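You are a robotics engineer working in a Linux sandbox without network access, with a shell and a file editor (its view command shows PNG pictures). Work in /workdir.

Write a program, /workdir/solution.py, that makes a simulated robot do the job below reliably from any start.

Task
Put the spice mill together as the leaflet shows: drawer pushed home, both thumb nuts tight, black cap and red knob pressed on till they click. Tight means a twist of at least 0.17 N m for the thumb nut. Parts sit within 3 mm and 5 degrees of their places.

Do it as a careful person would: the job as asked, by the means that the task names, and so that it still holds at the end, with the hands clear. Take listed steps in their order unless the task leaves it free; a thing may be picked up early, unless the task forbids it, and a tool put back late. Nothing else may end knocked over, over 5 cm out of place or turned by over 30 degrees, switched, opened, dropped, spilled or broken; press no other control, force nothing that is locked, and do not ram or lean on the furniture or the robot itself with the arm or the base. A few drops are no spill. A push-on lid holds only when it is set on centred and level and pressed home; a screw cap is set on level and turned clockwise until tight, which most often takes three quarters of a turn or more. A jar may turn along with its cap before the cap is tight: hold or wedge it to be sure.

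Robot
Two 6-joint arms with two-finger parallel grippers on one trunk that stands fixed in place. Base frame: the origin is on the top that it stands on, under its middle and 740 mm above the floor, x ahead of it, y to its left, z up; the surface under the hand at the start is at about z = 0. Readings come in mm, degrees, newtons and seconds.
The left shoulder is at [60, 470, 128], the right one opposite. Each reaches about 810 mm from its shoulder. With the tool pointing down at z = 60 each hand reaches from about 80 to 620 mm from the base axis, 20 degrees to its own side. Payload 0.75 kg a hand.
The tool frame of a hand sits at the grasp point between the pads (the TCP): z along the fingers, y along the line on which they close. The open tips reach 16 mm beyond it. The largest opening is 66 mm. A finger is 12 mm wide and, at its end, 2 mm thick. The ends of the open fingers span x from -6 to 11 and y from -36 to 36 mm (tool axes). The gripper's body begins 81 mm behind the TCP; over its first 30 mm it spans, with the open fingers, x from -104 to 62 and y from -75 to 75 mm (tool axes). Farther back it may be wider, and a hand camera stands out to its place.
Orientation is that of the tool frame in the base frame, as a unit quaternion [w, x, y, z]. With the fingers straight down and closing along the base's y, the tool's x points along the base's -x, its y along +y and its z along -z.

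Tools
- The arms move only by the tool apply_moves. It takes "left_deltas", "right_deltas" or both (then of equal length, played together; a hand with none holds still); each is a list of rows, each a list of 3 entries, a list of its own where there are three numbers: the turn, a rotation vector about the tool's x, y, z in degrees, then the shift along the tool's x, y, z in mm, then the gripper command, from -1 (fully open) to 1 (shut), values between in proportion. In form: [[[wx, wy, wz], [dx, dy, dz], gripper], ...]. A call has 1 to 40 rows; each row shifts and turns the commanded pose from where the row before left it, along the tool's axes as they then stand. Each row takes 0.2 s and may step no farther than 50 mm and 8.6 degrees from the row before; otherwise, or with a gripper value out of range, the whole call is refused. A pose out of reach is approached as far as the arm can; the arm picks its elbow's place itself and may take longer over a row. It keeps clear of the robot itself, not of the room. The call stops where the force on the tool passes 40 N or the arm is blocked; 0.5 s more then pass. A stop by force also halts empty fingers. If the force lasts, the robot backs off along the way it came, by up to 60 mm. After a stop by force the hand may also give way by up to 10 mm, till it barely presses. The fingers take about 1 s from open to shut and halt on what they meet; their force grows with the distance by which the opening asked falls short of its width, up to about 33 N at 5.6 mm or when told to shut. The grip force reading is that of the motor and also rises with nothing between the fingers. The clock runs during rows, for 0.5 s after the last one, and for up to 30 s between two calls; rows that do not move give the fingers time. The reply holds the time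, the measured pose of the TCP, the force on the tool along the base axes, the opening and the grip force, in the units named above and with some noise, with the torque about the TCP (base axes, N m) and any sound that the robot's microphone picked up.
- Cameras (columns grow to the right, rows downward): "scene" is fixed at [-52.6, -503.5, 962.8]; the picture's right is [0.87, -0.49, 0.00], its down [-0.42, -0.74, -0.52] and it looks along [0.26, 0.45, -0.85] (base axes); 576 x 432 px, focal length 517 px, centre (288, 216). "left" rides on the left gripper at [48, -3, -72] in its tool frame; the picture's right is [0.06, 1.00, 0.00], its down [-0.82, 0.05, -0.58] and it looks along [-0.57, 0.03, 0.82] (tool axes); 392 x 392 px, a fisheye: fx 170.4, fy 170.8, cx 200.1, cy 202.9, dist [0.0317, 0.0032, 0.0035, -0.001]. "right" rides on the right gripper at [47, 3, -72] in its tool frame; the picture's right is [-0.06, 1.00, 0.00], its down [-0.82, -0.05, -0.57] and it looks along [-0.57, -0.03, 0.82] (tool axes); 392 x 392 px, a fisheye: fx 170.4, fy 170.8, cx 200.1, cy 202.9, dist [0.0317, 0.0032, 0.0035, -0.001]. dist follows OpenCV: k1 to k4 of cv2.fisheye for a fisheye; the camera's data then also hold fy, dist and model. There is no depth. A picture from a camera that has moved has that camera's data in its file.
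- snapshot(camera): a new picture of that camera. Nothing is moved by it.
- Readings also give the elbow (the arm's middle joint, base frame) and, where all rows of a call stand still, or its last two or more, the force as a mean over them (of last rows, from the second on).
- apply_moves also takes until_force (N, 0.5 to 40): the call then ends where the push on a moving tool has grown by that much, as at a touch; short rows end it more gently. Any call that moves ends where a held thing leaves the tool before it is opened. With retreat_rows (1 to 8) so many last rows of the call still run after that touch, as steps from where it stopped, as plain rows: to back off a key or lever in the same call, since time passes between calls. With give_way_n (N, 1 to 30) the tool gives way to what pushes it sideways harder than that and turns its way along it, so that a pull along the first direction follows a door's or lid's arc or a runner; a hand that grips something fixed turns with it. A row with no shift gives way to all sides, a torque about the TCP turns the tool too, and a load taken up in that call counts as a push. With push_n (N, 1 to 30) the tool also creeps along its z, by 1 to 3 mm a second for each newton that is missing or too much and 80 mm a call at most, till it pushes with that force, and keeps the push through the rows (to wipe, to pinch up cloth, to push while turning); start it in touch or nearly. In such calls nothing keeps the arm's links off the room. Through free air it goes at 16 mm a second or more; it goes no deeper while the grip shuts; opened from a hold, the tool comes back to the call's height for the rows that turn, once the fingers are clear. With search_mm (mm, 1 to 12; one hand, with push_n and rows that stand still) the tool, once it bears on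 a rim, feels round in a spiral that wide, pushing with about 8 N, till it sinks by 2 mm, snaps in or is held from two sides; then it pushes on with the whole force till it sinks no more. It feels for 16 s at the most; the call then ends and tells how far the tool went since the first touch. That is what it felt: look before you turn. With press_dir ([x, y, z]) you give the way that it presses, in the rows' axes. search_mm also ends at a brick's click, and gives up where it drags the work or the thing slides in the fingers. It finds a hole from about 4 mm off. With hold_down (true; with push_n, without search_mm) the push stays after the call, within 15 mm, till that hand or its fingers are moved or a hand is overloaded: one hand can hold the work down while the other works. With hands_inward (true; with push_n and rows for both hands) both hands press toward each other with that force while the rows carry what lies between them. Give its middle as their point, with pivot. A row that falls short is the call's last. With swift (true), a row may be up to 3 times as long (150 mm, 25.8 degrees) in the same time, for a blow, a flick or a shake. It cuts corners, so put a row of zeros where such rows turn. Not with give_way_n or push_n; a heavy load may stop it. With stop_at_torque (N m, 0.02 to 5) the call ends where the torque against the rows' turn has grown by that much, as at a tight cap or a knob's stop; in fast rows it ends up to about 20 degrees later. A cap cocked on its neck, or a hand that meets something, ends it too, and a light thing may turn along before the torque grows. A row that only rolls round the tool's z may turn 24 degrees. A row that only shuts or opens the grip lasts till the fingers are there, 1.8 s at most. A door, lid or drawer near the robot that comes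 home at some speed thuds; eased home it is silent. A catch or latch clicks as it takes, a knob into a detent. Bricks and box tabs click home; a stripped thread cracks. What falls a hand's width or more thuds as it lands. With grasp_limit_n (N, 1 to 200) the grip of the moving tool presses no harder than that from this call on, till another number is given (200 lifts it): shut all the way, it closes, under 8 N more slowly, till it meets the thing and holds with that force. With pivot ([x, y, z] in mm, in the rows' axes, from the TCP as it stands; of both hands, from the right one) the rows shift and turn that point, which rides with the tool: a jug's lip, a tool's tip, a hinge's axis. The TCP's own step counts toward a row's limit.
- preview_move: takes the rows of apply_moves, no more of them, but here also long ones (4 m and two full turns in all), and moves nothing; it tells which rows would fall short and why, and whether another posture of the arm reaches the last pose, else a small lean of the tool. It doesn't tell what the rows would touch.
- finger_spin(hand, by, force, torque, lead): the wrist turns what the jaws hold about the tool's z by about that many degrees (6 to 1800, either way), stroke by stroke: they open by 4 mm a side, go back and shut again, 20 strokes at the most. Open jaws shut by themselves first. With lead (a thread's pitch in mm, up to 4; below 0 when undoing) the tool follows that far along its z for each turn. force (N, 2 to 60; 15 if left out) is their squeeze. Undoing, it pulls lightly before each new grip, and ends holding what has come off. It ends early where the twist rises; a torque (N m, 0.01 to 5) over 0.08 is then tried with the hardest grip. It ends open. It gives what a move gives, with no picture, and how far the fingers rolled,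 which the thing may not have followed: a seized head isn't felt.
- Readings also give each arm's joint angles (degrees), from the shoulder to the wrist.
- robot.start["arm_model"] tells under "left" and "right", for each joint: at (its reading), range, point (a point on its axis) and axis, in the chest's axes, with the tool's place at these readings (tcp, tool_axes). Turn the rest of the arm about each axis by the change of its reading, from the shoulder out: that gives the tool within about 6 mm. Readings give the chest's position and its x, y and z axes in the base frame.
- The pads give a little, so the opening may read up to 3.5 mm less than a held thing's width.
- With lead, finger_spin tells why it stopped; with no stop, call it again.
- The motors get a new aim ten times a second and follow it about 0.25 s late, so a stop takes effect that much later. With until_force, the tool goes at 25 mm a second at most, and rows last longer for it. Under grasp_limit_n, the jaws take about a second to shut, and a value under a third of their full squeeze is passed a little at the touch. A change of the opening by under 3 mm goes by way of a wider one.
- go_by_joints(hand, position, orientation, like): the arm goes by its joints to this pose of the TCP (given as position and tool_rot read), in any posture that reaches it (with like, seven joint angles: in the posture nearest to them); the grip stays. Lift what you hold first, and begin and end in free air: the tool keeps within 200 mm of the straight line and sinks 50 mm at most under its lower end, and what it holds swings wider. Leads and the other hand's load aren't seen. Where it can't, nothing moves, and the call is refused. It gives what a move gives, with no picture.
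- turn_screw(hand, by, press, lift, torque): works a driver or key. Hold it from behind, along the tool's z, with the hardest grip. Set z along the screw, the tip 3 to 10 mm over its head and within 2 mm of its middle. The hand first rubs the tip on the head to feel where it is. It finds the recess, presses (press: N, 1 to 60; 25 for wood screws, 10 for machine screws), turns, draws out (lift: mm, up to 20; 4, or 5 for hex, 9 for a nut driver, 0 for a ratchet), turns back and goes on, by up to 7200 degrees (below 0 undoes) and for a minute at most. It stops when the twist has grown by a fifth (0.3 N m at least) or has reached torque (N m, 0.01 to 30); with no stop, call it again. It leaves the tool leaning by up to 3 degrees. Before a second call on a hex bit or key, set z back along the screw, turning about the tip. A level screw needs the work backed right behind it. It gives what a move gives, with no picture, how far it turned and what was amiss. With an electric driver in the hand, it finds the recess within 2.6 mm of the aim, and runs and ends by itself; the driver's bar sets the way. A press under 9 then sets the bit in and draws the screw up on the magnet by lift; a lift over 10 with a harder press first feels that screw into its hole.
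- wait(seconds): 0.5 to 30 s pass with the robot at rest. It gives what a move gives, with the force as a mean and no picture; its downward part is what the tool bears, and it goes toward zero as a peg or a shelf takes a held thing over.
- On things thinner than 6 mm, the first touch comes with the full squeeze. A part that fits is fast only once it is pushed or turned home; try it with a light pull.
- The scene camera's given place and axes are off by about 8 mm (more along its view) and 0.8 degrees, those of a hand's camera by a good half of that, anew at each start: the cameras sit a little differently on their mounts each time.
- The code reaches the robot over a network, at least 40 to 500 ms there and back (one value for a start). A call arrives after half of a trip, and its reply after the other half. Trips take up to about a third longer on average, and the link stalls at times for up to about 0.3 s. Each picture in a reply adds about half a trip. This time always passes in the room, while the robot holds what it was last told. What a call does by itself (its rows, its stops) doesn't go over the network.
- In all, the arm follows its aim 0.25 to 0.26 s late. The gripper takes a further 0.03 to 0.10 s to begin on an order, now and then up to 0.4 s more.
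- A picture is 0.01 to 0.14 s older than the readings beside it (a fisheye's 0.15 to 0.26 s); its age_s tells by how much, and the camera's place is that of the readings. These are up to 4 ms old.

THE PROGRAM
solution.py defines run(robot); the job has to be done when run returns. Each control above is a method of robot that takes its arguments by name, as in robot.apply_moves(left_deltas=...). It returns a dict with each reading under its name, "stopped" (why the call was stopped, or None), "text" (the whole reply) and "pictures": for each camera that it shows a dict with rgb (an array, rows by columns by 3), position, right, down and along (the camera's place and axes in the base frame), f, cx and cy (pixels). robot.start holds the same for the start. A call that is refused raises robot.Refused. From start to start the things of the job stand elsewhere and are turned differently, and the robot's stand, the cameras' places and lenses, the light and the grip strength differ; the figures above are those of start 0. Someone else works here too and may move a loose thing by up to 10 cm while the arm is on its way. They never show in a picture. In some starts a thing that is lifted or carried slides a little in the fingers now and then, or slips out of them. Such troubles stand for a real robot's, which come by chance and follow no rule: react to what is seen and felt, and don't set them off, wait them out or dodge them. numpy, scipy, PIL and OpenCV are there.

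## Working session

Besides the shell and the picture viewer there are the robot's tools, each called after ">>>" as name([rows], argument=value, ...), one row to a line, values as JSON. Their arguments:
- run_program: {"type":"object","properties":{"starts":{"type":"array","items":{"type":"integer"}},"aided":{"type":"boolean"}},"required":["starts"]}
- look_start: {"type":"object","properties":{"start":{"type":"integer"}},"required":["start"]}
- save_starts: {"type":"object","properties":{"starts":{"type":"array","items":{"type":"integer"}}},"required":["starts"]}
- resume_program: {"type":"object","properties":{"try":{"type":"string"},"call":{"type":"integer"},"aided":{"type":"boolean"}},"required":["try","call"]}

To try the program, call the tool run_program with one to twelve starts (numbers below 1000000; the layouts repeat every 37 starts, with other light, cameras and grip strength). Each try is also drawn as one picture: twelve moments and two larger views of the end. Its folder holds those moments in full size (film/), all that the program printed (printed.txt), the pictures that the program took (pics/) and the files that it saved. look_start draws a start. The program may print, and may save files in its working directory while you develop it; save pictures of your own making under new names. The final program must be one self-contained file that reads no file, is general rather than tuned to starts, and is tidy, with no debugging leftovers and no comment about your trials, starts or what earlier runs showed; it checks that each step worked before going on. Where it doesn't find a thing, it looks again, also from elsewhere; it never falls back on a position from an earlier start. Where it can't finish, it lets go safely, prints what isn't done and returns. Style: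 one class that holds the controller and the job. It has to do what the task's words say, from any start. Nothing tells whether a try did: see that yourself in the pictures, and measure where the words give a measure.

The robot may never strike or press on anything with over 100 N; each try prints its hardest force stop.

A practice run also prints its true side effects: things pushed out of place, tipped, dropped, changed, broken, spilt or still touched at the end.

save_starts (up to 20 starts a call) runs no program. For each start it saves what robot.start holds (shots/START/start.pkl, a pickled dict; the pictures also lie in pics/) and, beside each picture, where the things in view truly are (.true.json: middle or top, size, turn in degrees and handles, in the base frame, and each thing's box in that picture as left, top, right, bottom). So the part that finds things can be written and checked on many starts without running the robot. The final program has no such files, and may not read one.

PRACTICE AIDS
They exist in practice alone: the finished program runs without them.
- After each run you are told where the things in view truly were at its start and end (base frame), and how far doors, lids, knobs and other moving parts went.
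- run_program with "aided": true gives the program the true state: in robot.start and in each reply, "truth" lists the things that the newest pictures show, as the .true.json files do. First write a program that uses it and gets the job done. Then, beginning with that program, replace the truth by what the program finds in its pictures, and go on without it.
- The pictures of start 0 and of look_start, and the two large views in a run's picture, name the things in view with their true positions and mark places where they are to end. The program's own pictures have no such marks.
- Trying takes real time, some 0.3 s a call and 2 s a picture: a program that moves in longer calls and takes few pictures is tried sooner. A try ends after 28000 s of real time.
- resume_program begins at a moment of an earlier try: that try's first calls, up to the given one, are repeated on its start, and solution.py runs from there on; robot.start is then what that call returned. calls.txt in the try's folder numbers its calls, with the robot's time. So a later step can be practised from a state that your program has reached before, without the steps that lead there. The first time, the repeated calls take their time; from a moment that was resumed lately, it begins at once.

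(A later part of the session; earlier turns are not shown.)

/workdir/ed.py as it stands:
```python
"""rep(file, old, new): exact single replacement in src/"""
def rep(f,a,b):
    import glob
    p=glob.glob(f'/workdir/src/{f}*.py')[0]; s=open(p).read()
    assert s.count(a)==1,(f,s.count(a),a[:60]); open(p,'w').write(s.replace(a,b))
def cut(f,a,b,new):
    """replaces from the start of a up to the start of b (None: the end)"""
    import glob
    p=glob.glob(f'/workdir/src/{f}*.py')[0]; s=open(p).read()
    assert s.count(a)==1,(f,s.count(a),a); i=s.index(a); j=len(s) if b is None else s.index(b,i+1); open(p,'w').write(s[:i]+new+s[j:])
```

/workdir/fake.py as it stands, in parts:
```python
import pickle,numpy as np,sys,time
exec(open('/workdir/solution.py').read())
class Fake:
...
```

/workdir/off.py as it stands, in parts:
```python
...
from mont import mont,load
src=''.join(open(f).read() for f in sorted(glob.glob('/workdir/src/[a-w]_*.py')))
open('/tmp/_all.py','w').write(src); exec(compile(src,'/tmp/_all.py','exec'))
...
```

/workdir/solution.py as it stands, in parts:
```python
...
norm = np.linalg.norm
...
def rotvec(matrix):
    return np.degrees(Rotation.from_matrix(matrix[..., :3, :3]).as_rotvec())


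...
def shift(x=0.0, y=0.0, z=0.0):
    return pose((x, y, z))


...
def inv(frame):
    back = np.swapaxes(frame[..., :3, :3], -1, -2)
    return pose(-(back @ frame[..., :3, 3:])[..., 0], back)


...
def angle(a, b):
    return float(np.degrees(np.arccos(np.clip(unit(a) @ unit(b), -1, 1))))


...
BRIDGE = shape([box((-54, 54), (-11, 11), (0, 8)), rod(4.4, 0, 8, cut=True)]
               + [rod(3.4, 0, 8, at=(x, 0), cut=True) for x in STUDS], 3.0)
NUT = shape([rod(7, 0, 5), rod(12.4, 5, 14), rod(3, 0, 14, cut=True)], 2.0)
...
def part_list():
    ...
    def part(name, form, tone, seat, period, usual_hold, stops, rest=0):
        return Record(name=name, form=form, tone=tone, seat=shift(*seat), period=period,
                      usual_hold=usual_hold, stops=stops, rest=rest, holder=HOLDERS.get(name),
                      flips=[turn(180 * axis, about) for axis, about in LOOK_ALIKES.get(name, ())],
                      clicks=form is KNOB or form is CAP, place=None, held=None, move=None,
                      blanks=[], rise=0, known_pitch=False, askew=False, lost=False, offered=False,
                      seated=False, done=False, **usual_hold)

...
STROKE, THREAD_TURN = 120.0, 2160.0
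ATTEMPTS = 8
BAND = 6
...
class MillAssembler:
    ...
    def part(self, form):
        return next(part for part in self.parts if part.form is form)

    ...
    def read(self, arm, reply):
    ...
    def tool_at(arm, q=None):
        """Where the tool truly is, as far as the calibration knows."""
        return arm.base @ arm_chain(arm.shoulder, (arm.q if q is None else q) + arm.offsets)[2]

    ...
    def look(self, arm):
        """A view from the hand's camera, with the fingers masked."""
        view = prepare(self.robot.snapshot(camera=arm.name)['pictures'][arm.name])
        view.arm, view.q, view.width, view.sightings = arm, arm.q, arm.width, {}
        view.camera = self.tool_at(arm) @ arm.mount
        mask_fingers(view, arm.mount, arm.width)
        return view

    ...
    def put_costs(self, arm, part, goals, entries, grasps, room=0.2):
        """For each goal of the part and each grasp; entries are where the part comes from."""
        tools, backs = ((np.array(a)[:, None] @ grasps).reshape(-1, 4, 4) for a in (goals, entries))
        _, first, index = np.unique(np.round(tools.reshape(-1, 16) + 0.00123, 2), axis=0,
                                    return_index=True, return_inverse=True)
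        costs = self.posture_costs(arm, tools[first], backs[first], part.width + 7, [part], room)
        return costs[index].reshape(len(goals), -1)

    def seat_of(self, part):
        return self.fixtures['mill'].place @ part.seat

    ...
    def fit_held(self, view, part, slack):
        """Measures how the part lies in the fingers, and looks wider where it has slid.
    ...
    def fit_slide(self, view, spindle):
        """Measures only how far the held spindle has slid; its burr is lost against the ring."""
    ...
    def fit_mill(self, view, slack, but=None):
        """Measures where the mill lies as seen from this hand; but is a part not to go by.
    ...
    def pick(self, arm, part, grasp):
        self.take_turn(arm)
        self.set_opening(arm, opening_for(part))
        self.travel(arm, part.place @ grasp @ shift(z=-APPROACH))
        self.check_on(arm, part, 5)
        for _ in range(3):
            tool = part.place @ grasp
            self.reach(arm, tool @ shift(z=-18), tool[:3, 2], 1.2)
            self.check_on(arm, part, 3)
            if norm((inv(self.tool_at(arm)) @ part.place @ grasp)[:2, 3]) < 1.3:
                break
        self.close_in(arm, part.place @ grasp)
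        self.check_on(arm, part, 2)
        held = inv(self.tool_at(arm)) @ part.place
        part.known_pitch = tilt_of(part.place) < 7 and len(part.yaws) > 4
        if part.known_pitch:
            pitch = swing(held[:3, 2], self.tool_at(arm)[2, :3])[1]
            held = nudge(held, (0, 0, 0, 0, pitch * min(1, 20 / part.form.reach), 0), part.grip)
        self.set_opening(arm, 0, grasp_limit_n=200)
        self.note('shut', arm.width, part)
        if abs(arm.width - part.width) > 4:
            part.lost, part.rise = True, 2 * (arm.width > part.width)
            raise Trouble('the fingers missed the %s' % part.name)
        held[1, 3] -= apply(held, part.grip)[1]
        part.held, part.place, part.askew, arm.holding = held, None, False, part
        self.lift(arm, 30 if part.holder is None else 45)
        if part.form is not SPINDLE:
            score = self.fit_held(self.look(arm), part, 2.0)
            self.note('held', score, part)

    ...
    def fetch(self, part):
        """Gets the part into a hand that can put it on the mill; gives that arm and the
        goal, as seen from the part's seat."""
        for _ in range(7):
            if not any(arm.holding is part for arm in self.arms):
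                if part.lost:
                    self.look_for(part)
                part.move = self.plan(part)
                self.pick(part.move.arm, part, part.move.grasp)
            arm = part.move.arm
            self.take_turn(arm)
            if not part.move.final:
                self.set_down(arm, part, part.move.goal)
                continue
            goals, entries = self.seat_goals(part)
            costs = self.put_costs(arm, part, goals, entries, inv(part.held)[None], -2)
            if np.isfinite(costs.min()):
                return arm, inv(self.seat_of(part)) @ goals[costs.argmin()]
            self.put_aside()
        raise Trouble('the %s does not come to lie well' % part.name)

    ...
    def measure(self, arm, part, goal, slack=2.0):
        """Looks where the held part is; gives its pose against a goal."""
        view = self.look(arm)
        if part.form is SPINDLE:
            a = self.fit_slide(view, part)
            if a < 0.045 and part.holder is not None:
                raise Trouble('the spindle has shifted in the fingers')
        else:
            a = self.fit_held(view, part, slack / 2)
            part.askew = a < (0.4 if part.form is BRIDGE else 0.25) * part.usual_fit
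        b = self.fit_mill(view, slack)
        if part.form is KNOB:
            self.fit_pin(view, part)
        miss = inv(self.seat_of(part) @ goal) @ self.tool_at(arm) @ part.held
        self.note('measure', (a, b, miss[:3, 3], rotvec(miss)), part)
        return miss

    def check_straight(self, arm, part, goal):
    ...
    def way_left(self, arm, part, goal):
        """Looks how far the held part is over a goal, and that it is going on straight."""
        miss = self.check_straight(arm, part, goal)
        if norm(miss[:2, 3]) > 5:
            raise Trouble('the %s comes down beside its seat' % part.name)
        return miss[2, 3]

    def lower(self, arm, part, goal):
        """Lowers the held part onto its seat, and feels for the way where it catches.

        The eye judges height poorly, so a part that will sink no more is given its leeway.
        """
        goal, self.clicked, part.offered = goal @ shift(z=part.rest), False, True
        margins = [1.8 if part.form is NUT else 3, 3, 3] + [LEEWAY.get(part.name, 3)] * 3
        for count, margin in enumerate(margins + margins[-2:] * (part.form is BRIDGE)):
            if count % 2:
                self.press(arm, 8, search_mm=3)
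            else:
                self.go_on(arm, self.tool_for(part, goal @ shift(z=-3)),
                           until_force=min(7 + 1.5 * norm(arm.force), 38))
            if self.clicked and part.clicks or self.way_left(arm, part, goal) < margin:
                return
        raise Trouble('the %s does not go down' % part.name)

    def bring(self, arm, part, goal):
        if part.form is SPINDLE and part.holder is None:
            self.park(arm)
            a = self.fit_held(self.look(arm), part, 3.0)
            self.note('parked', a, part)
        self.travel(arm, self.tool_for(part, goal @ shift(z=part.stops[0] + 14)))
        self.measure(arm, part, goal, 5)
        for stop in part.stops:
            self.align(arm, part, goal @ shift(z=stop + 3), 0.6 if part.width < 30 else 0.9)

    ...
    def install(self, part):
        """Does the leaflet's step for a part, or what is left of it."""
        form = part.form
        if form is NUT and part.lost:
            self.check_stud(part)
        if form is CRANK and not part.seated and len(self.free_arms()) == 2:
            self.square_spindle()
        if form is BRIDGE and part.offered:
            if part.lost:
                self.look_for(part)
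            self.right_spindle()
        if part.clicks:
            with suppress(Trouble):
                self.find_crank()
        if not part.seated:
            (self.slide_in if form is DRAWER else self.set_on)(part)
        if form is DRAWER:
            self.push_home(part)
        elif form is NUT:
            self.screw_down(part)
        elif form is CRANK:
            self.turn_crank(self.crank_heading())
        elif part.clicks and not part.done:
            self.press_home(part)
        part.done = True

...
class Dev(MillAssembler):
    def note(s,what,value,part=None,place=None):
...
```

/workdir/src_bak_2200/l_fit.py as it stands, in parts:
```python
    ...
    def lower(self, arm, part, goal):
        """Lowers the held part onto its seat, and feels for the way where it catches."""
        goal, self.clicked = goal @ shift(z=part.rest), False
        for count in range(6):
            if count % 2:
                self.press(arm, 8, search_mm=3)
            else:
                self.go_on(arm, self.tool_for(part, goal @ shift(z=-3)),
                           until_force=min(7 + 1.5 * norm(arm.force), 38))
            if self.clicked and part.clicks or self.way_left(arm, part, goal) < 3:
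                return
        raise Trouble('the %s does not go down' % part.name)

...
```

```bash
cd /workdir; cat src/b_shape.py src/d_vis.py src/e_hand.py
```

```text
# ---------------------------------------------------------------- shapes

def box(x, y, z, cut=False, edges=True, mouth=Z):
    """A block; one that is cut out of the solids before it is open toward mouth."""
    low, high = np.array([x, y, z], float).T
    return Record(kind='box', low=low, high=high, cut=cut, edges=edges, beyond=30 * cut * mouth)


def lathe(profile, at=(0, 0), cut=False, edges=True, axis=2):
    """A solid of revolution from (height, radius) pairs; it runs along z, or along y."""
    frame = shift(at[0], at[1]) if axis == 2 else shift(at[0], 0, at[1]) @ turn(-90 * X)
    return Record(kind='lathe', profile=np.array(profile, float), frame=frame, cut=cut,
                  edges=edges)


def rod(radius, low, high, **more):
    return lathe([(low, radius), (high, radius)], **more)


def depth_in(solid, points):
    """About how far the points lie inside a solid; below zero outside."""
    if solid.kind == 'box':
        d = np.minimum(points - (solid.low + np.minimum(solid.beyond, 0)),
                       solid.high + np.maximum(solid.beyond, 0) - points)
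        return np.minimum(np.minimum(d[..., 0], d[..., 1]), d[..., 2])
    local = apply(inv(solid.frame), points)
    heights, radii = solid.profile.T
    z = local[..., 2]
    across = np.interp(z, heights, radii) - np.hypot(local[..., 0], local[..., 1])
    return np.minimum(across, np.minimum(z - heights[0], heights[-1] + 30 * solid.cut - z))


def depth_in_shape(form, points):
    depth = np.full(points.shape[:-1], -1e3)
    for solid in form.solids:
        inside = depth_in(solid, points)
        if solid.cut:
            depth = np.minimum(depth, -inside - 0.01)
        else:
            depth = np.maximum(depth, inside)
    return depth


def shape(solids, spacing=5.0, probes=30):
    """Samples the creases of the solids, and notes the cones whose outline depends on the view."""
    points, tangents, cones, corners = [], [], [], []
    for solid in solids:
        if solid.kind == 'box':
            ends = (solid.low, solid.high)
            corners += ends
            for a in range(3 * solid.edges):
                b, c = (a + 1) % 3, (a + 2) % 3
                count = int(round((solid.high[a] - solid.low[a]) / spacing))
                for i, j in ((0, 0), (0, 1), (1, 0), (1, 1)):
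                    line = np.zeros((count, 3))
                    line[:, a] = np.interp(np.arange(count) + 0.5, (0, count),
                                           (solid.low[a], solid.high[a]))
                    line[:, b], line[:, c] = ends[i][b], ends[j][c]
                    points.append(line)
                    tangents.append(np.tile(np.eye(3)[a], (count, 1)))
            continue
        profile, widest = solid.profile, solid.profile[:, 1].max()
        corners += list(apply(solid.frame, [(-widest, -widest, profile[0, 0]),
                                            (widest, widest, profile[-1, 0])]))
        if not solid.edges:
            continue
        slopes = np.arctan2(*np.diff(profile, axis=0).T[::-1])
        bends = np.abs(np.diff(np.r_[np.pi / 2, slopes, -np.pi / 2]))
        for (z, r), bend in zip(profile, bends):
            if bend > np.radians(32) and r > 1:
                a = np.linspace(0, 2 * np.pi, max(10, int(2 * np.pi * r / spacing)), False)
                ring = np.c_[r * np.cos(a), r * np.sin(a), np.full(len(a), z)]
                points.append(apply(solid.frame, ring))
                tangents.append(np.c_[-np.sin(a), np.cos(a), 0 * a] @ solid.frame[:3, :3].T)
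        for (z0, r0), (z1, r1) in zip(profile, profile[1:]):
            if not solid.cut and z1 - z0 > 0.5:
                count = max(1, int(round(np.hypot(z1 - z0, r1 - r0) / spacing * 1.5)))
                along = (np.arange(count) + 0.5) / count
                cones.append((solid.frame, z0 + along * (z1 - z0), r0 + along * (r1 - r0),
                              (r1 - r0) / (z1 - z0)))
    low, high = np.min(corners, axis=0), np.max(corners, axis=0)
    form = Record(solids=solids, cones=cones, low=low, high=high, middle=(low + high) / 2,
                  reach=norm(high - low) / 2, spacing=spacing,
                  probes=np.linspace(0, 1, probes) ** 1.4)
    points = np.vstack(points or [np.zeros((0, 3))])
    tangents = np.vstack(tangents or [np.zeros((0, 3))])
    keep = np.abs(depth_in_shape(form, points)) < 0.1
    form.points, form.tangents = points[keep], tangents[keep]
    cloud = np.random.default_rng(0).uniform(low, high, (1500, 3))
    form.core = cloud[np.argsort(-depth_in_shape(form, cloud))[:60]]
    return form


def wire(points, tangents, middle=(0, 0, 0)):
    """A shape that is nothing but these runs of edge points."""
    return Record(points=np.vstack(points), tangents=np.vstack(tangents), cones=[], solids=[],
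                  low=np.zeros(3), high=np.zeros(3), middle=np.array(middle, float))


def edges_seen_from(form, eye):
    """Crease and outline points with their tangents; the eye is given in the shape's frame."""
    points, tangents = [form.points], [form.tangents]
    for frame, z, r, slope in form.cones:
        e = apply(inv(frame), eye)
        cosine = (r[0] + slope * (e[2] - z[0])) / max(np.hypot(e[0], e[1]), 1e-6)
        if abs(cosine) < 1:
            for side in (-1, 1):
                a = np.arctan2(e[1], e[0]) + side * np.arccos(cosine)
                out = np.array([np.cos(a), np.sin(a), 0.0])
                points.append(apply(frame, r[:, None] * out + z[:, None] * Z))
                tangents.append(np.tile(frame[:3, :3] @ unit(slope * out + Z), (len(z), 1)))
    return np.vstack(points), np.vstack(tangents)


def hidden_by(form, points, eye):
    """Which points the shape hides from the eye; all in the shape's frame."""
    way = eye - points
    length = norm(way, axis=1)
    way = way / length[:, None]
    safe = np.where(np.abs(way) < 1e-9, 1e-9, way)
    a, b = (form.low - points) / safe, (form.high - points) / safe
    first = np.maximum(np.minimum(a, b).max(1), 0.4)
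    last = np.minimum(np.maximum(a, b).min(1), length)
    hidden = np.zeros(len(points), bool)
    through = np.flatnonzero(last > first)
    if len(through):
        t = first[through, None] + (last - first)[through, None] * form.probes
        samples = points[through, None] + t[..., None] * way[through, None]
        hidden[through] = (depth_in_shape(form, samples) > 0.15).any(1)
    return hidden


# ---------------------------------------------------------------- pictures

def lens_of(picture):
    k = np.asarray(picture.get('dist', np.zeros(4)), float)
    return Record(focal=np.array([picture['f'], picture.get('fy', picture['f'])]), k=k,
                  centre=np.array([picture['cx'], picture['cy']]),
                  fisheye=picture.get('model') == 'fisheye')


def bent(lens, theta):
    if not lens.fisheye:
        return np.tan(np.minimum(theta, 1.5))
    k, t = lens.k, theta * theta
    return theta * (1 + t * (k[0] + t * (k[1] + t * (k[2] + t * k[3]))))


def project(lens, points):
    """Pixels of points given in the camera's frame."""
    r = np.hypot(points[..., 0], points[..., 1]) + 1e-9
    scale = bent(lens, np.minimum(np.arctan2(r, points[..., 2]), 1.7)) / r
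    return points[..., :2] * scale[..., None] * lens.focal + lens.centre


def rays(lens, pixels):
    """Unit directions of pixels in the camera's frame."""
    flat = (np.asarray(pixels, float) - lens.centre) / lens.focal
    r = norm(flat, axis=-1, keepdims=True) + 1e-9
    table = np.linspace(0, 1.5, 600)
    theta = np.interp(r, bent(lens, table), table)
    return np.concatenate([flat / r * np.sin(theta), np.cos(theta)], -1)


def sample(image, pixels):
    """Bilinear values of an image at an array of pixels; zero outside."""
    flat = pixels.reshape(-1, 2).astype(np.float32)
    count = len(flat)
    flat = np.vstack([flat, np.zeros((-count % 512 or 512, 2), np.float32)])
    values = cv2.remap(image, flat.reshape(-1, 512, 2), None, cv2.INTER_LINEAR)
    values = values.reshape(len(flat), -1)[:count]
    return values.reshape(pixels.shape[:-1] + image.shape[2:])


def prepare(picture):
    """A view: a picture's colours and gradients, with its lens."""
    rgb = picture['rgb'].astype(np.float32) / 255
    lab = cv2.cvtColor(rgb, cv2.COLOR_RGB2Lab)
    soft = cv2.GaussianBlur(lab, (0, 0), 0.6)
    gx = cv2.Scharr(soft, cv2.CV_32F, 1, 0) / 32
    gy = cv2.Scharr(soft, cv2.CV_32F, 0, 1) / 32
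    tensor = np.dstack([(gx * gx - gy * gy).sum(2), 2 * (gx * gy).sum(2),
                        (gx * gx + gy * gy).sum(2)])
    lens = lens_of(picture)
    rows, columns = np.indices(lab.shape[:2])
    radius = np.hypot(columns - lens.centre[0], rows - lens.centre[1])
    free = (radius < 192 if lens.fisheye else radius >= 0).astype(np.float32)
    return Record(rgb=rgb, gx=gx, gy=gy, tensor=tensor, lens=lens, free=free, fields={})


def edge_field(view, blur):
    """Edge direction, as a doubled angle, weighted by how clear the edge is."""
    if blur not in view.fields:
        field = view.tensor[..., :2] / (view.tensor[..., 2:] + 4.0) * view.free[..., None]
        view.fields[blur] = cv2.GaussianBlur(field, (0, 0), blur) if blur else field
    return view.fields[blur]


def visible_edges(view, form, place, covers=(), most=None):
    """Edge points and tangents of a shape at a place in the camera's frame that show there."""
    eye = inv(place)[:3, 3]
    points, tangents = edges_seen_from(form, eye)
    if most:
        keep = slice(None, None, 1 + len(points) // most)
    else:
        keep = sample(view.free, project(view.lens, apply(place, points))) > 0.9
    points, tangents = points[keep], tangents[keep]
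    keep = ~hidden_by(form, points, eye)
    for other, other_place in covers:
        back = inv(other_place)
        keep[keep] = ~hidden_by(other, apply(back @ place, points[keep]), back[:3, 3])
    return points[keep], tangents[keep]


def image_normals(lens, points, tangents):
    """Pixels and edge normals for points and tangents in the camera's frame, and how much
    of the tangent's length shows."""
    pixels = project(lens, points)
    along = project(lens, points + 0.1 * tangents) - pixels
    length = norm(along, axis=-1)
    shown = length * norm(points, axis=-1) / (0.1 * lens.focal[0])
    along = along / np.maximum(length, 1e-9)[..., None]
    return pixels, np.stack([along[..., 1], -along[..., 0]], -1), np.minimum(shown, 1)


def edge_support(view, pixels, normals, blur):
    """From -1 to 1: whether the picture has an edge there that runs the same way."""
    field = sample(edge_field(view, blur), pixels)
    nx, ny = normals[..., 0], normals[..., 1]
    return field[..., 0] * (nx * nx - ny * ny) + field[..., 1] * 2 * nx * ny


def outline_scores(view, form, places, blur, covers=()):
    """For a stack of like places in the camera's frame: the edges' support, and their count."""
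    points, tangents = visible_edges(view, form, places[0], covers, 120)
    _, normals, shown = image_normals(view.lens, apply(places[0], points),
                                      tangents @ places[0][:3, :3].T)
    pixels = project(view.lens, apply(places, points).astype(np.float32))
    return (edge_support(view, pixels, normals, blur) @ shown, sample(view.free, pixels) @ shown)


def edge_peaks(view, pixels, normals, reach):
    """Offsets and strengths of the edges that cross each normal within reach."""
    offsets = np.arange(-np.ceil(reach), np.ceil(reach) + 0.1, 0.5)
    at = pixels[:, None] + offsets[:, None] * normals[:, None]
    gx, gy = sample(view.gx, at), sample(view.gy, at)
    nx, ny = normals[:, 0, None, None], normals[:, 1, None, None]
    across = ((gx * nx + gy * ny) ** 2).sum(2)
    along = ((gx * ny - gy * nx) ** 2).sum(2)
    size = np.sqrt(across)
    before, here, after = size[:, :-2], size[:, 1:-1], size[:, 2:]
    where = offsets[1:-1] + 0.25 * (after - before) / np.maximum(2 * here - before - after, 1e-6)
    clear = np.maximum(across - 3 * along, 0) / (across + 3.0) * (size / (size + 6.0)) ** 0.5
    peak = (here > before) & (here >= after)
    return np.where(peak, where, 0), clear[:, 1:-1] * peak * sample(view.free, at)[:, 1:-1]


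def evidence(view, form, place, covers=()):
    """How much of a shape's outline the picture bears out, by length and in every direction."""
    points, tangents = visible_edges(view, form, place, covers)
    if len(points) < 10:
        return 0.0
    pixels, normals, shown = image_normals(view.lens, apply(place, points),
                                           tangents @ place[:3, :3].T)
    where, strength = edge_peaks(view, pixels, normals, 3)
    support = (strength * np.exp(-0.5 * (where / 0.9) ** 2)).max(1)
    scale = view.lens.focal[0] / norm(apply(place, form.middle))
    step = form.spacing * scale
    apart = pixels[:, None] - pixels
    crowd = np.exp(-0.5 * (((apart * normals).sum(2) / 1.2) ** 2 + (norm(apart, axis=2) / step) ** 2))
    length = 2.5 * step / crowd.sum(1) * np.minimum(1, 2 * shown)
    spread = (normals.T * length) @ normals + 1e-6 * np.eye(2)
    weakest = np.linalg.eigvals(np.linalg.solve(spread, (normals.T * length * support) @ normals))
    return float(length @ (support - 0.12) / (3.2 * scale * (form.high - form.low).sum())
                 + 0.4 * weakest.real.min())


def fit_edges(items, layout, sigma, reaches=(4, 3, 2, 1.5, 1.2), start=None):
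    """Finds the numbers x for which the models' edges best lie on those in the pictures.

    items are (view, shape, covers); layout(x) gives each item's place in its camera's
    frame, covers are (shape, place) in the same frame, and sigma is the spread of x round zero.
    """
    sigma = np.asarray(sigma, float)
    x = np.zeros(len(sigma)) if start is None else np.array(start, float)
    prior = np.diag(sigma ** -2.0)
    steps = np.diag(np.minimum(sigma, 1.0) * 0.02)
    edges, information, support, counts = None, prior, [], []
    for stage, reach in enumerate(reaches):
        places = layout(x)
        if stage % 2 == 0:
            edges = [visible_edges(view, form, place, covers)
                     for (view, form, covers), place in zip(items, places)]
        moved = [layout(x + step) for step in steps]
        slopes, wheres, strengths, counts = [], [], [], []
        for i, ((view, _, _), (points, tangents)) in enumerate(zip(items, edges)):
            inside = apply(places[i], points)
            pixels, normals, shown = image_normals(view.lens, inside,
                                                   tangents @ places[i][:3, :3].T)
            others = np.array([apply(m[i], points) for m in moved])
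            slopes.append(((project(view.lens, others) - pixels) * normals).sum(2).T
                          / np.diag(steps))
            where, strength = edge_peaks(view, pixels, normals, 1.5 * reach + 1)
            wheres.append(where)
            strengths.append(strength * np.minimum(1, 1.5 * shown)[:, None])
            counts.append(len(points))
        slope, where, strength = np.vstack(slopes), np.vstack(wheres), np.vstack(strengths)
        change = np.zeros(len(x))
        for width in reach * np.array([1.0, 0.8, 0.65, 0.5, 0.5]):
            miss = where - (slope @ change)[:, None]
            liking = strength * np.exp(-0.5 * (miss / width) ** 2)
            support = liking.max(1, initial=0)
            sharp = liking ** 3
            target = (sharp * where).sum(1) / (sharp.sum(1) + 1e-12)
            weight = support / max(0.6, width) ** 2
            information = (slope.T * weight) @ slope + prior
            change = np.linalg.solve(information, slope.T @ (weight * target) - prior @ x)
        x = x + change
    parts = np.split(support, np.cumsum(counts)[:-1])
    return Record(x=x, score=float(support.sum() / (len(support) + 5)), information=information,
                  scores=[float(p.sum() / (len(p) + 5)) for p in parts], counts=counts,
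                  oddness=float(x @ prior @ x))


# ---------------------------------------------------------------- the hand

TIP = 16.0
PAD_X, PAD_Z = 3.5, 10.0
FINGER_LINES = (((8.5, 0, 16), (-1.1, 0, 16), 6), ((-1.1, 0, 16), (-24, 6.33, -47.1), 24),
                ((8.5, 2.28, 16), (16.74, 18.87, -24.1), 16))
FINGER_CORNERS = np.array([(8.5, 0, 16), (-1.1, 0, 16), (8.5, 2.3, 16), (-27, 6.5, -56),
                           (-20, 8, -80), (20, 23, -36), (30, 24, -45), (33, 24, -55),
                           (30, 5, -47), (20, 26, -80)])


def finger_edges(width):
    """The fingers' outline as the hand camera sees it, in the tool's frame."""
    points, tangents = [], []
    for side in (-1, 1):
        for a, b, count in FINGER_LINES:
            a, b = ((np.array(p) + Y * width / 2) * (1, side, 1) for p in (a, b))
            along = (np.arange(count)[:, None] + 0.7) / (count + 0.4)
            points.append(a + along * (b - a))
            tangents.append(np.tile(unit(b - a), (count, 1)))
    return wire(points, tangents)


def mask_fingers(view, mount, width):
    """Marks the fingers and the gripper's body as not free in a hand camera's view."""
    taken = np.zeros(view.free.shape, np.uint8)
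    along = np.linspace(0, 1, 8)[:, None, None, None]
    for side in (-1, 1):
        corners = (FINGER_CORNERS + Y * width / 2) * (1, side, 1)
        filled = (corners[:, None] * along + corners[None] * (1 - along)).reshape(-1, 3)
        pixels = project(view.lens, apply(inv(mount), filled))
        cv2.fillConvexPoly(taken, cv2.convexHull(np.round(pixels).astype(np.int32)), 1)
    taken[335:] = 1
    view.free = view.free * (cv2.dilate(taken, np.ones((5, 5), np.uint8)) == 0)
    view.fields = {}


def find_mount(views, nominal):
    """The camera's true seat on the hand, from views that show the fingers."""
    forms = [finger_edges(view.width) for view in views]
    offsets = np.stack(np.meshgrid(*[np.arange(-13, 14, 1.0)] * 3), -1).reshape(-1, 3)
    score = -0.0002 * (offsets ** 2).sum(1)
    for view, form in zip(views, forms):
        pixels, normals, _ = image_normals(view.lens,
                                           apply(inv(nominal), form.points - offsets[:, None]),
                                           (form.tangents @ nominal[:3, :3])[None])
        score = score + edge_support(view, pixels, normals, 1.0).mean(1)
    found = fit_edges([(view, form, ()) for view, form in zip(views, forms)],
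                      lambda x: [inv(nudge(nominal, x))] * len(views),
                      (12, 12, 12, 1, 1, 1), (2, 1.5, 1.2, 1.2),
                      np.r_[offsets[score.argmax()], 0, 0, 0])
    return nudge(nominal, found.x), found.score


def hand_balls(width):
    """Balls (x, y, z, radius) that fill the hand, in the tool's frame."""
    balls = []
    for z in (14.5, 11, 7, 2, -4, -11, -18, -25, -34, -45, -58, -70):
        back = min(TIP - z, 66)
        radius = min(1.15 + 0.157 * back, 10)
        low, high = -1.1 - 0.363 * back + radius, 8.5 + 0.2 * back - radius
        if -40 < z < 0:
            balls += [(x, side * (width / 2 + 0.1 * back + 2 * radius - 2), z, 2)
                      for x in (low - radius + 2, high + radius - 2) for side in (-1, 1)]
        high += 9 * (z < -40)
        for x in np.linspace(low, high, 2 + int((high - low) / radius / 1.6)):
            balls += [(x, side * (width / 2 + 0.1 * back + radius), z, radius) for side in (-1, 1)]
    balls += [(x, y, -92, 15) for x in (-20, 0, 20) for y in np.linspace(-62, 62, 8)]
    balls += [(x, y, -76, 10) for x in (-14, 14) for y in np.linspace(-60, 60, 7)]
    balls += [(52, 0, -78, 13), (38, 0, -88, 10), (-80, 0, -128, 30), (-50, 0, -130, 22),
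              (0, 0, -125, 34), (0, 0, -160, 36), (0, 0, -200, 40)]
    balls = np.array(balls, float)
    balls[:, 3] += 0.04 * np.maximum(-balls[:, 2], 0)
    return balls
```

```bash
cd /workdir; cp -r src src_bak_0000; cat > /tmp/e.py <<'EOF'
from ed import *
rep('g_', 'ATTEMPTS = 8', 'ATTEMPTS = 11')
rep('f_', "blanks=[], rise=0, known_pitch=False, askew=False, lost=False, offered=False,\n                      seated=False, done=False, **usual_hold)",
    "blanks=[], offers=[], rise=0, known_pitch=False, askew=False, lost=False,\n                      seated=False, done=False, **usual_hold)")
rep('l_', "        goal, self.clicked, part.offered = goal @ shift(z=part.rest), False, True\n",
    "        goal, self.clicked = goal @ shift(z=part.rest), False\n        part.offers.append(self.tool_at(arm)[:3, 1])\n")
rep('p_', "if form is BRIDGE and part.offered:", "if form is BRIDGE and part.offers:")
rep('k_', """        goal, as seen from the part's seat.\"\"\"""", """        goal, as seen from the part's seat. A turn of the hand that has failed is avoided.\"\"\"""")
rep('k_', """            costs = self.put_costs(arm, part, goals, entries, inv(part.held)[None], -2)
""", """            costs = self.put_costs(arm, part, goals, entries, inv(part.held)[None], -2)[:, 0]
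            costs += [2 * sum(angle(tool[:3, 1], way) < 25 for way in part.offers)
                      for tool in np.array(goals) @ inv(part.held)]
""")
rep('l_', "if norm(miss[:2, 3]) > 5:", "if norm(miss[:2, 3]) > (4 if part.form is NUT else 5):")
# names that only the notes use begin with an underscore
rep('l_', """            a = self.fit_slide(view, part)
            if a < 0.045 and part.holder is not None:""", """            score = self.fit_slide(view, part)
            if score < 0.045 and part.holder is not None:""")
rep('l_', """            a = self.fit_held(view, part, slack / 2)
            part.askew = a < (0.4""", """            score = self.fit_held(view, part, slack / 2)
            part.askew = score < (0.4""")
rep('l_', "        b = self.fit_mill(view, slack)\n", "        _b = self.fit_mill(view, slack)\n")
rep('l_', """        miss = inv(self.seat_of(part) @ goal) @ self.tool_at(arm) @ part.held
        self.note('measure', (a, b, miss[:3, 3], rotvec(miss)), part)
        return miss
""", """        _r = inv(self.seat_of(part) @ goal) @ self.tool_at(arm) @ part.held
        self.note('measure', (score, _b, _r[:3, 3], rotvec(_r)), part)
        return _r
""")
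rep('l_', """            a = self.fit_held(self.look(arm), part, 3.0)
            self.note('parked', a, part)""", """            _a = self.fit_held(self.look(arm), part, 3.0)
            self.note('parked', _a, part)""")
rep('k_', """            score = self.fit_held(self.look(arm), part, 2.0)
            self.note('held', score, part)""", """            _a = self.fit_held(self.look(arm), part, 2.0)
            self.note('held', _a, part)""")
EOF
PYTHONPATH=. python3 /tmp/e.py; cat > final.py <<'EOF'
"""Builds the final solution.py: the pieces without the notes."""
import glob,re,py_compile,ast
s=''.join(open(f).read() for f in sorted(glob.glob('/workdir/src/[a-w]_*.py')))
s=re.sub(r'(?m)^ *self\.note\(.*\n','',s)
s=re.sub(r'(?m)^( *)_r = (.*)\n *return _r\n',r'\1return \2\n',s)
s=re.sub(r'(?m)^( *)_[a-z] = ',r'\1',s)
open('/workdir/solution.py','w').write(s); py_compile.compile('/workdir/solution.py',doraise=True)
assert 'note(' not in s
for k,l in enumerate(s.split('\n')):
    if len(l)>100: print(k+1,len(l),l.strip()[:60])
t=ast.parse(s)
words=re.findall(r'[A-Za-z_]\w*',s)
from collections import Counter
c=Counter(words)
defs=[n.name for n in ast.walk(t) if isinstance(n,ast.FunctionDef)]+[n.id for n in ast.walk(t) if isinstance(n,ast.Name) and isinstance(n.ctx,ast.Store)]+[n.attr for n in ast.walk(t) if isinstance(n,ast.Attribute) and isinstance(n.ctx,ast.Store)]+[k.arg for n in ast.walk(t) if isinstance(n,ast.Call) and getattr(n.func,'id','')=='Record' for k in n.keywords if k.arg]
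print('once:',sorted({d for d in defs if c[d]==1}))
for f in ast.walk(t):
    if isinstance(f,ast.FunctionDef):
        st={n.id for n in ast.walk(f) if isinstance(n,ast.Name) and isinstance(n.ctx,ast.Store)}|{a.arg for a in f.args.args}
        ld={n.id for n in ast.walk(f) if isinstance(n,ast.Name) and isinstance(n.ctx,ast.Load)}
        if st-ld-{'_'}: print('unused in',f.name,st-ld-{'_'})
print(len(s.split('\n')),'lines')
EOF
python3 final.py
```

```text
406 102 crowd = np.exp(-0.5 * (((apart * normals).sum(2) / 1.2) ** 2
582 104 rod(3.8, 4, 19, at=(CRANK_THROW, 0)), rod(2.5, 19, 21, at=(C
585 101 CRANK_WITH_KNOB = shape(CRANK.solids[:3] + [lathe([(4, 9), (
612 101 return [hold(length / 2 * Z + rise * up, length, (0, 180), n
637 102 part('bridge', BRIDGE, (0.47, 0.01, 0), (0, 0, 127.5), 180, 
824 101 offsets = [pull * inward + rise * Z for pull in (0, 0.4, 0.9
1030 101 score = cv2.filter2D(mask.astype(np.float32), -1, kernel, bo
1140 102 MILL, [pose(centre, rot(Z * yaw)) @ shift(*-MILL.middle[:2])
1144 105 for x in (400, 460, 520) for y in range(-90, 211, 60) for ya
1198 101 place=shift(y=self.fixtures['works board'].place[1, 3]))
1203 102 """The height of what lies next under the points: the table,
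1209 108 slab, (x, y, z) = thing.form.solids[number], np.moveaxis(app
1219 101 | (points[..., 1] > self.fixtures['other work'].place[1, 3] 
1308 101 cv2.polylines(taken, project(view.lens, apply(place, ends)).
1320 111 and off_colour(part, self.tones(near, spot + patch, 4)).min(
1323 106 rough += [(self.merit(near, part, score, place) + bonus - 0.
1350 101 cost += 9 * (arm is not besides.arm) - norm(eye - besides.ca
1398 107 yield from self.search(part, [self.unexplained(view, part) f
1420 102 leads = [self.resting(part.form, apply(part.place, part.form
1480 106 tools[:, 2, 3] += np.clip(2 - (tips[..., 2] - self.floor_at(
1542 102 taken = cKDTree(np.vstack([apply(thing.place, thing.form.poi
1586 102 slants = ([rot(X * side) for side in (-45, -35, -25, 0, 25, 
1601 101 return Record(cost=costs.min(), arm=arm, grasp=grasp, goal=g
1642 102 costs.append(sum(min(self.best_move(nut, *self.seat_goals(nu
1659 102 (3 * spread, 3 * spread, 1.5, tilt, tilt, 10), (3, 2, 1.5, 1
1676 106 sigma = np.array([across, 0.5, slack, min(0.45 * pitch + 0.2
1679 102 start = np.r_[apply(place, part.grip) - apply(held, part.gri
1701 101 found = max((fit_edges([item], lambda x: [seen @ shift(z=x[0
1748 101 spread * np.array([1, 1, .6, .15, .15, .25]), 1 + spread / 3
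1753 104 if score < 0.17 and fit(self.assembly(view, guess, self.part
1777 102 guess, _ = self.home_in([view], form, rest, np.array([1.5, 1
1794 101 """Measures the held knob's seat on the crank, which the kno
1916 104 if norm(np.cross(apply(miss, point) - point, onward)) < with
1970 101 np.r_[1 + 0.5 * reach * np.abs(out), 1.5, 1.5, 5], (2, 1.5, 
2359 101 """Opens the fingers where they are shut on something fixed,
once: ['__init__', 'rays', 'torque']
unused in sag {'arm'}
unused in tones {'self'}
unused in find_fixtures {'red'}
unused in fit_slide {'self'}
2429 lines
```

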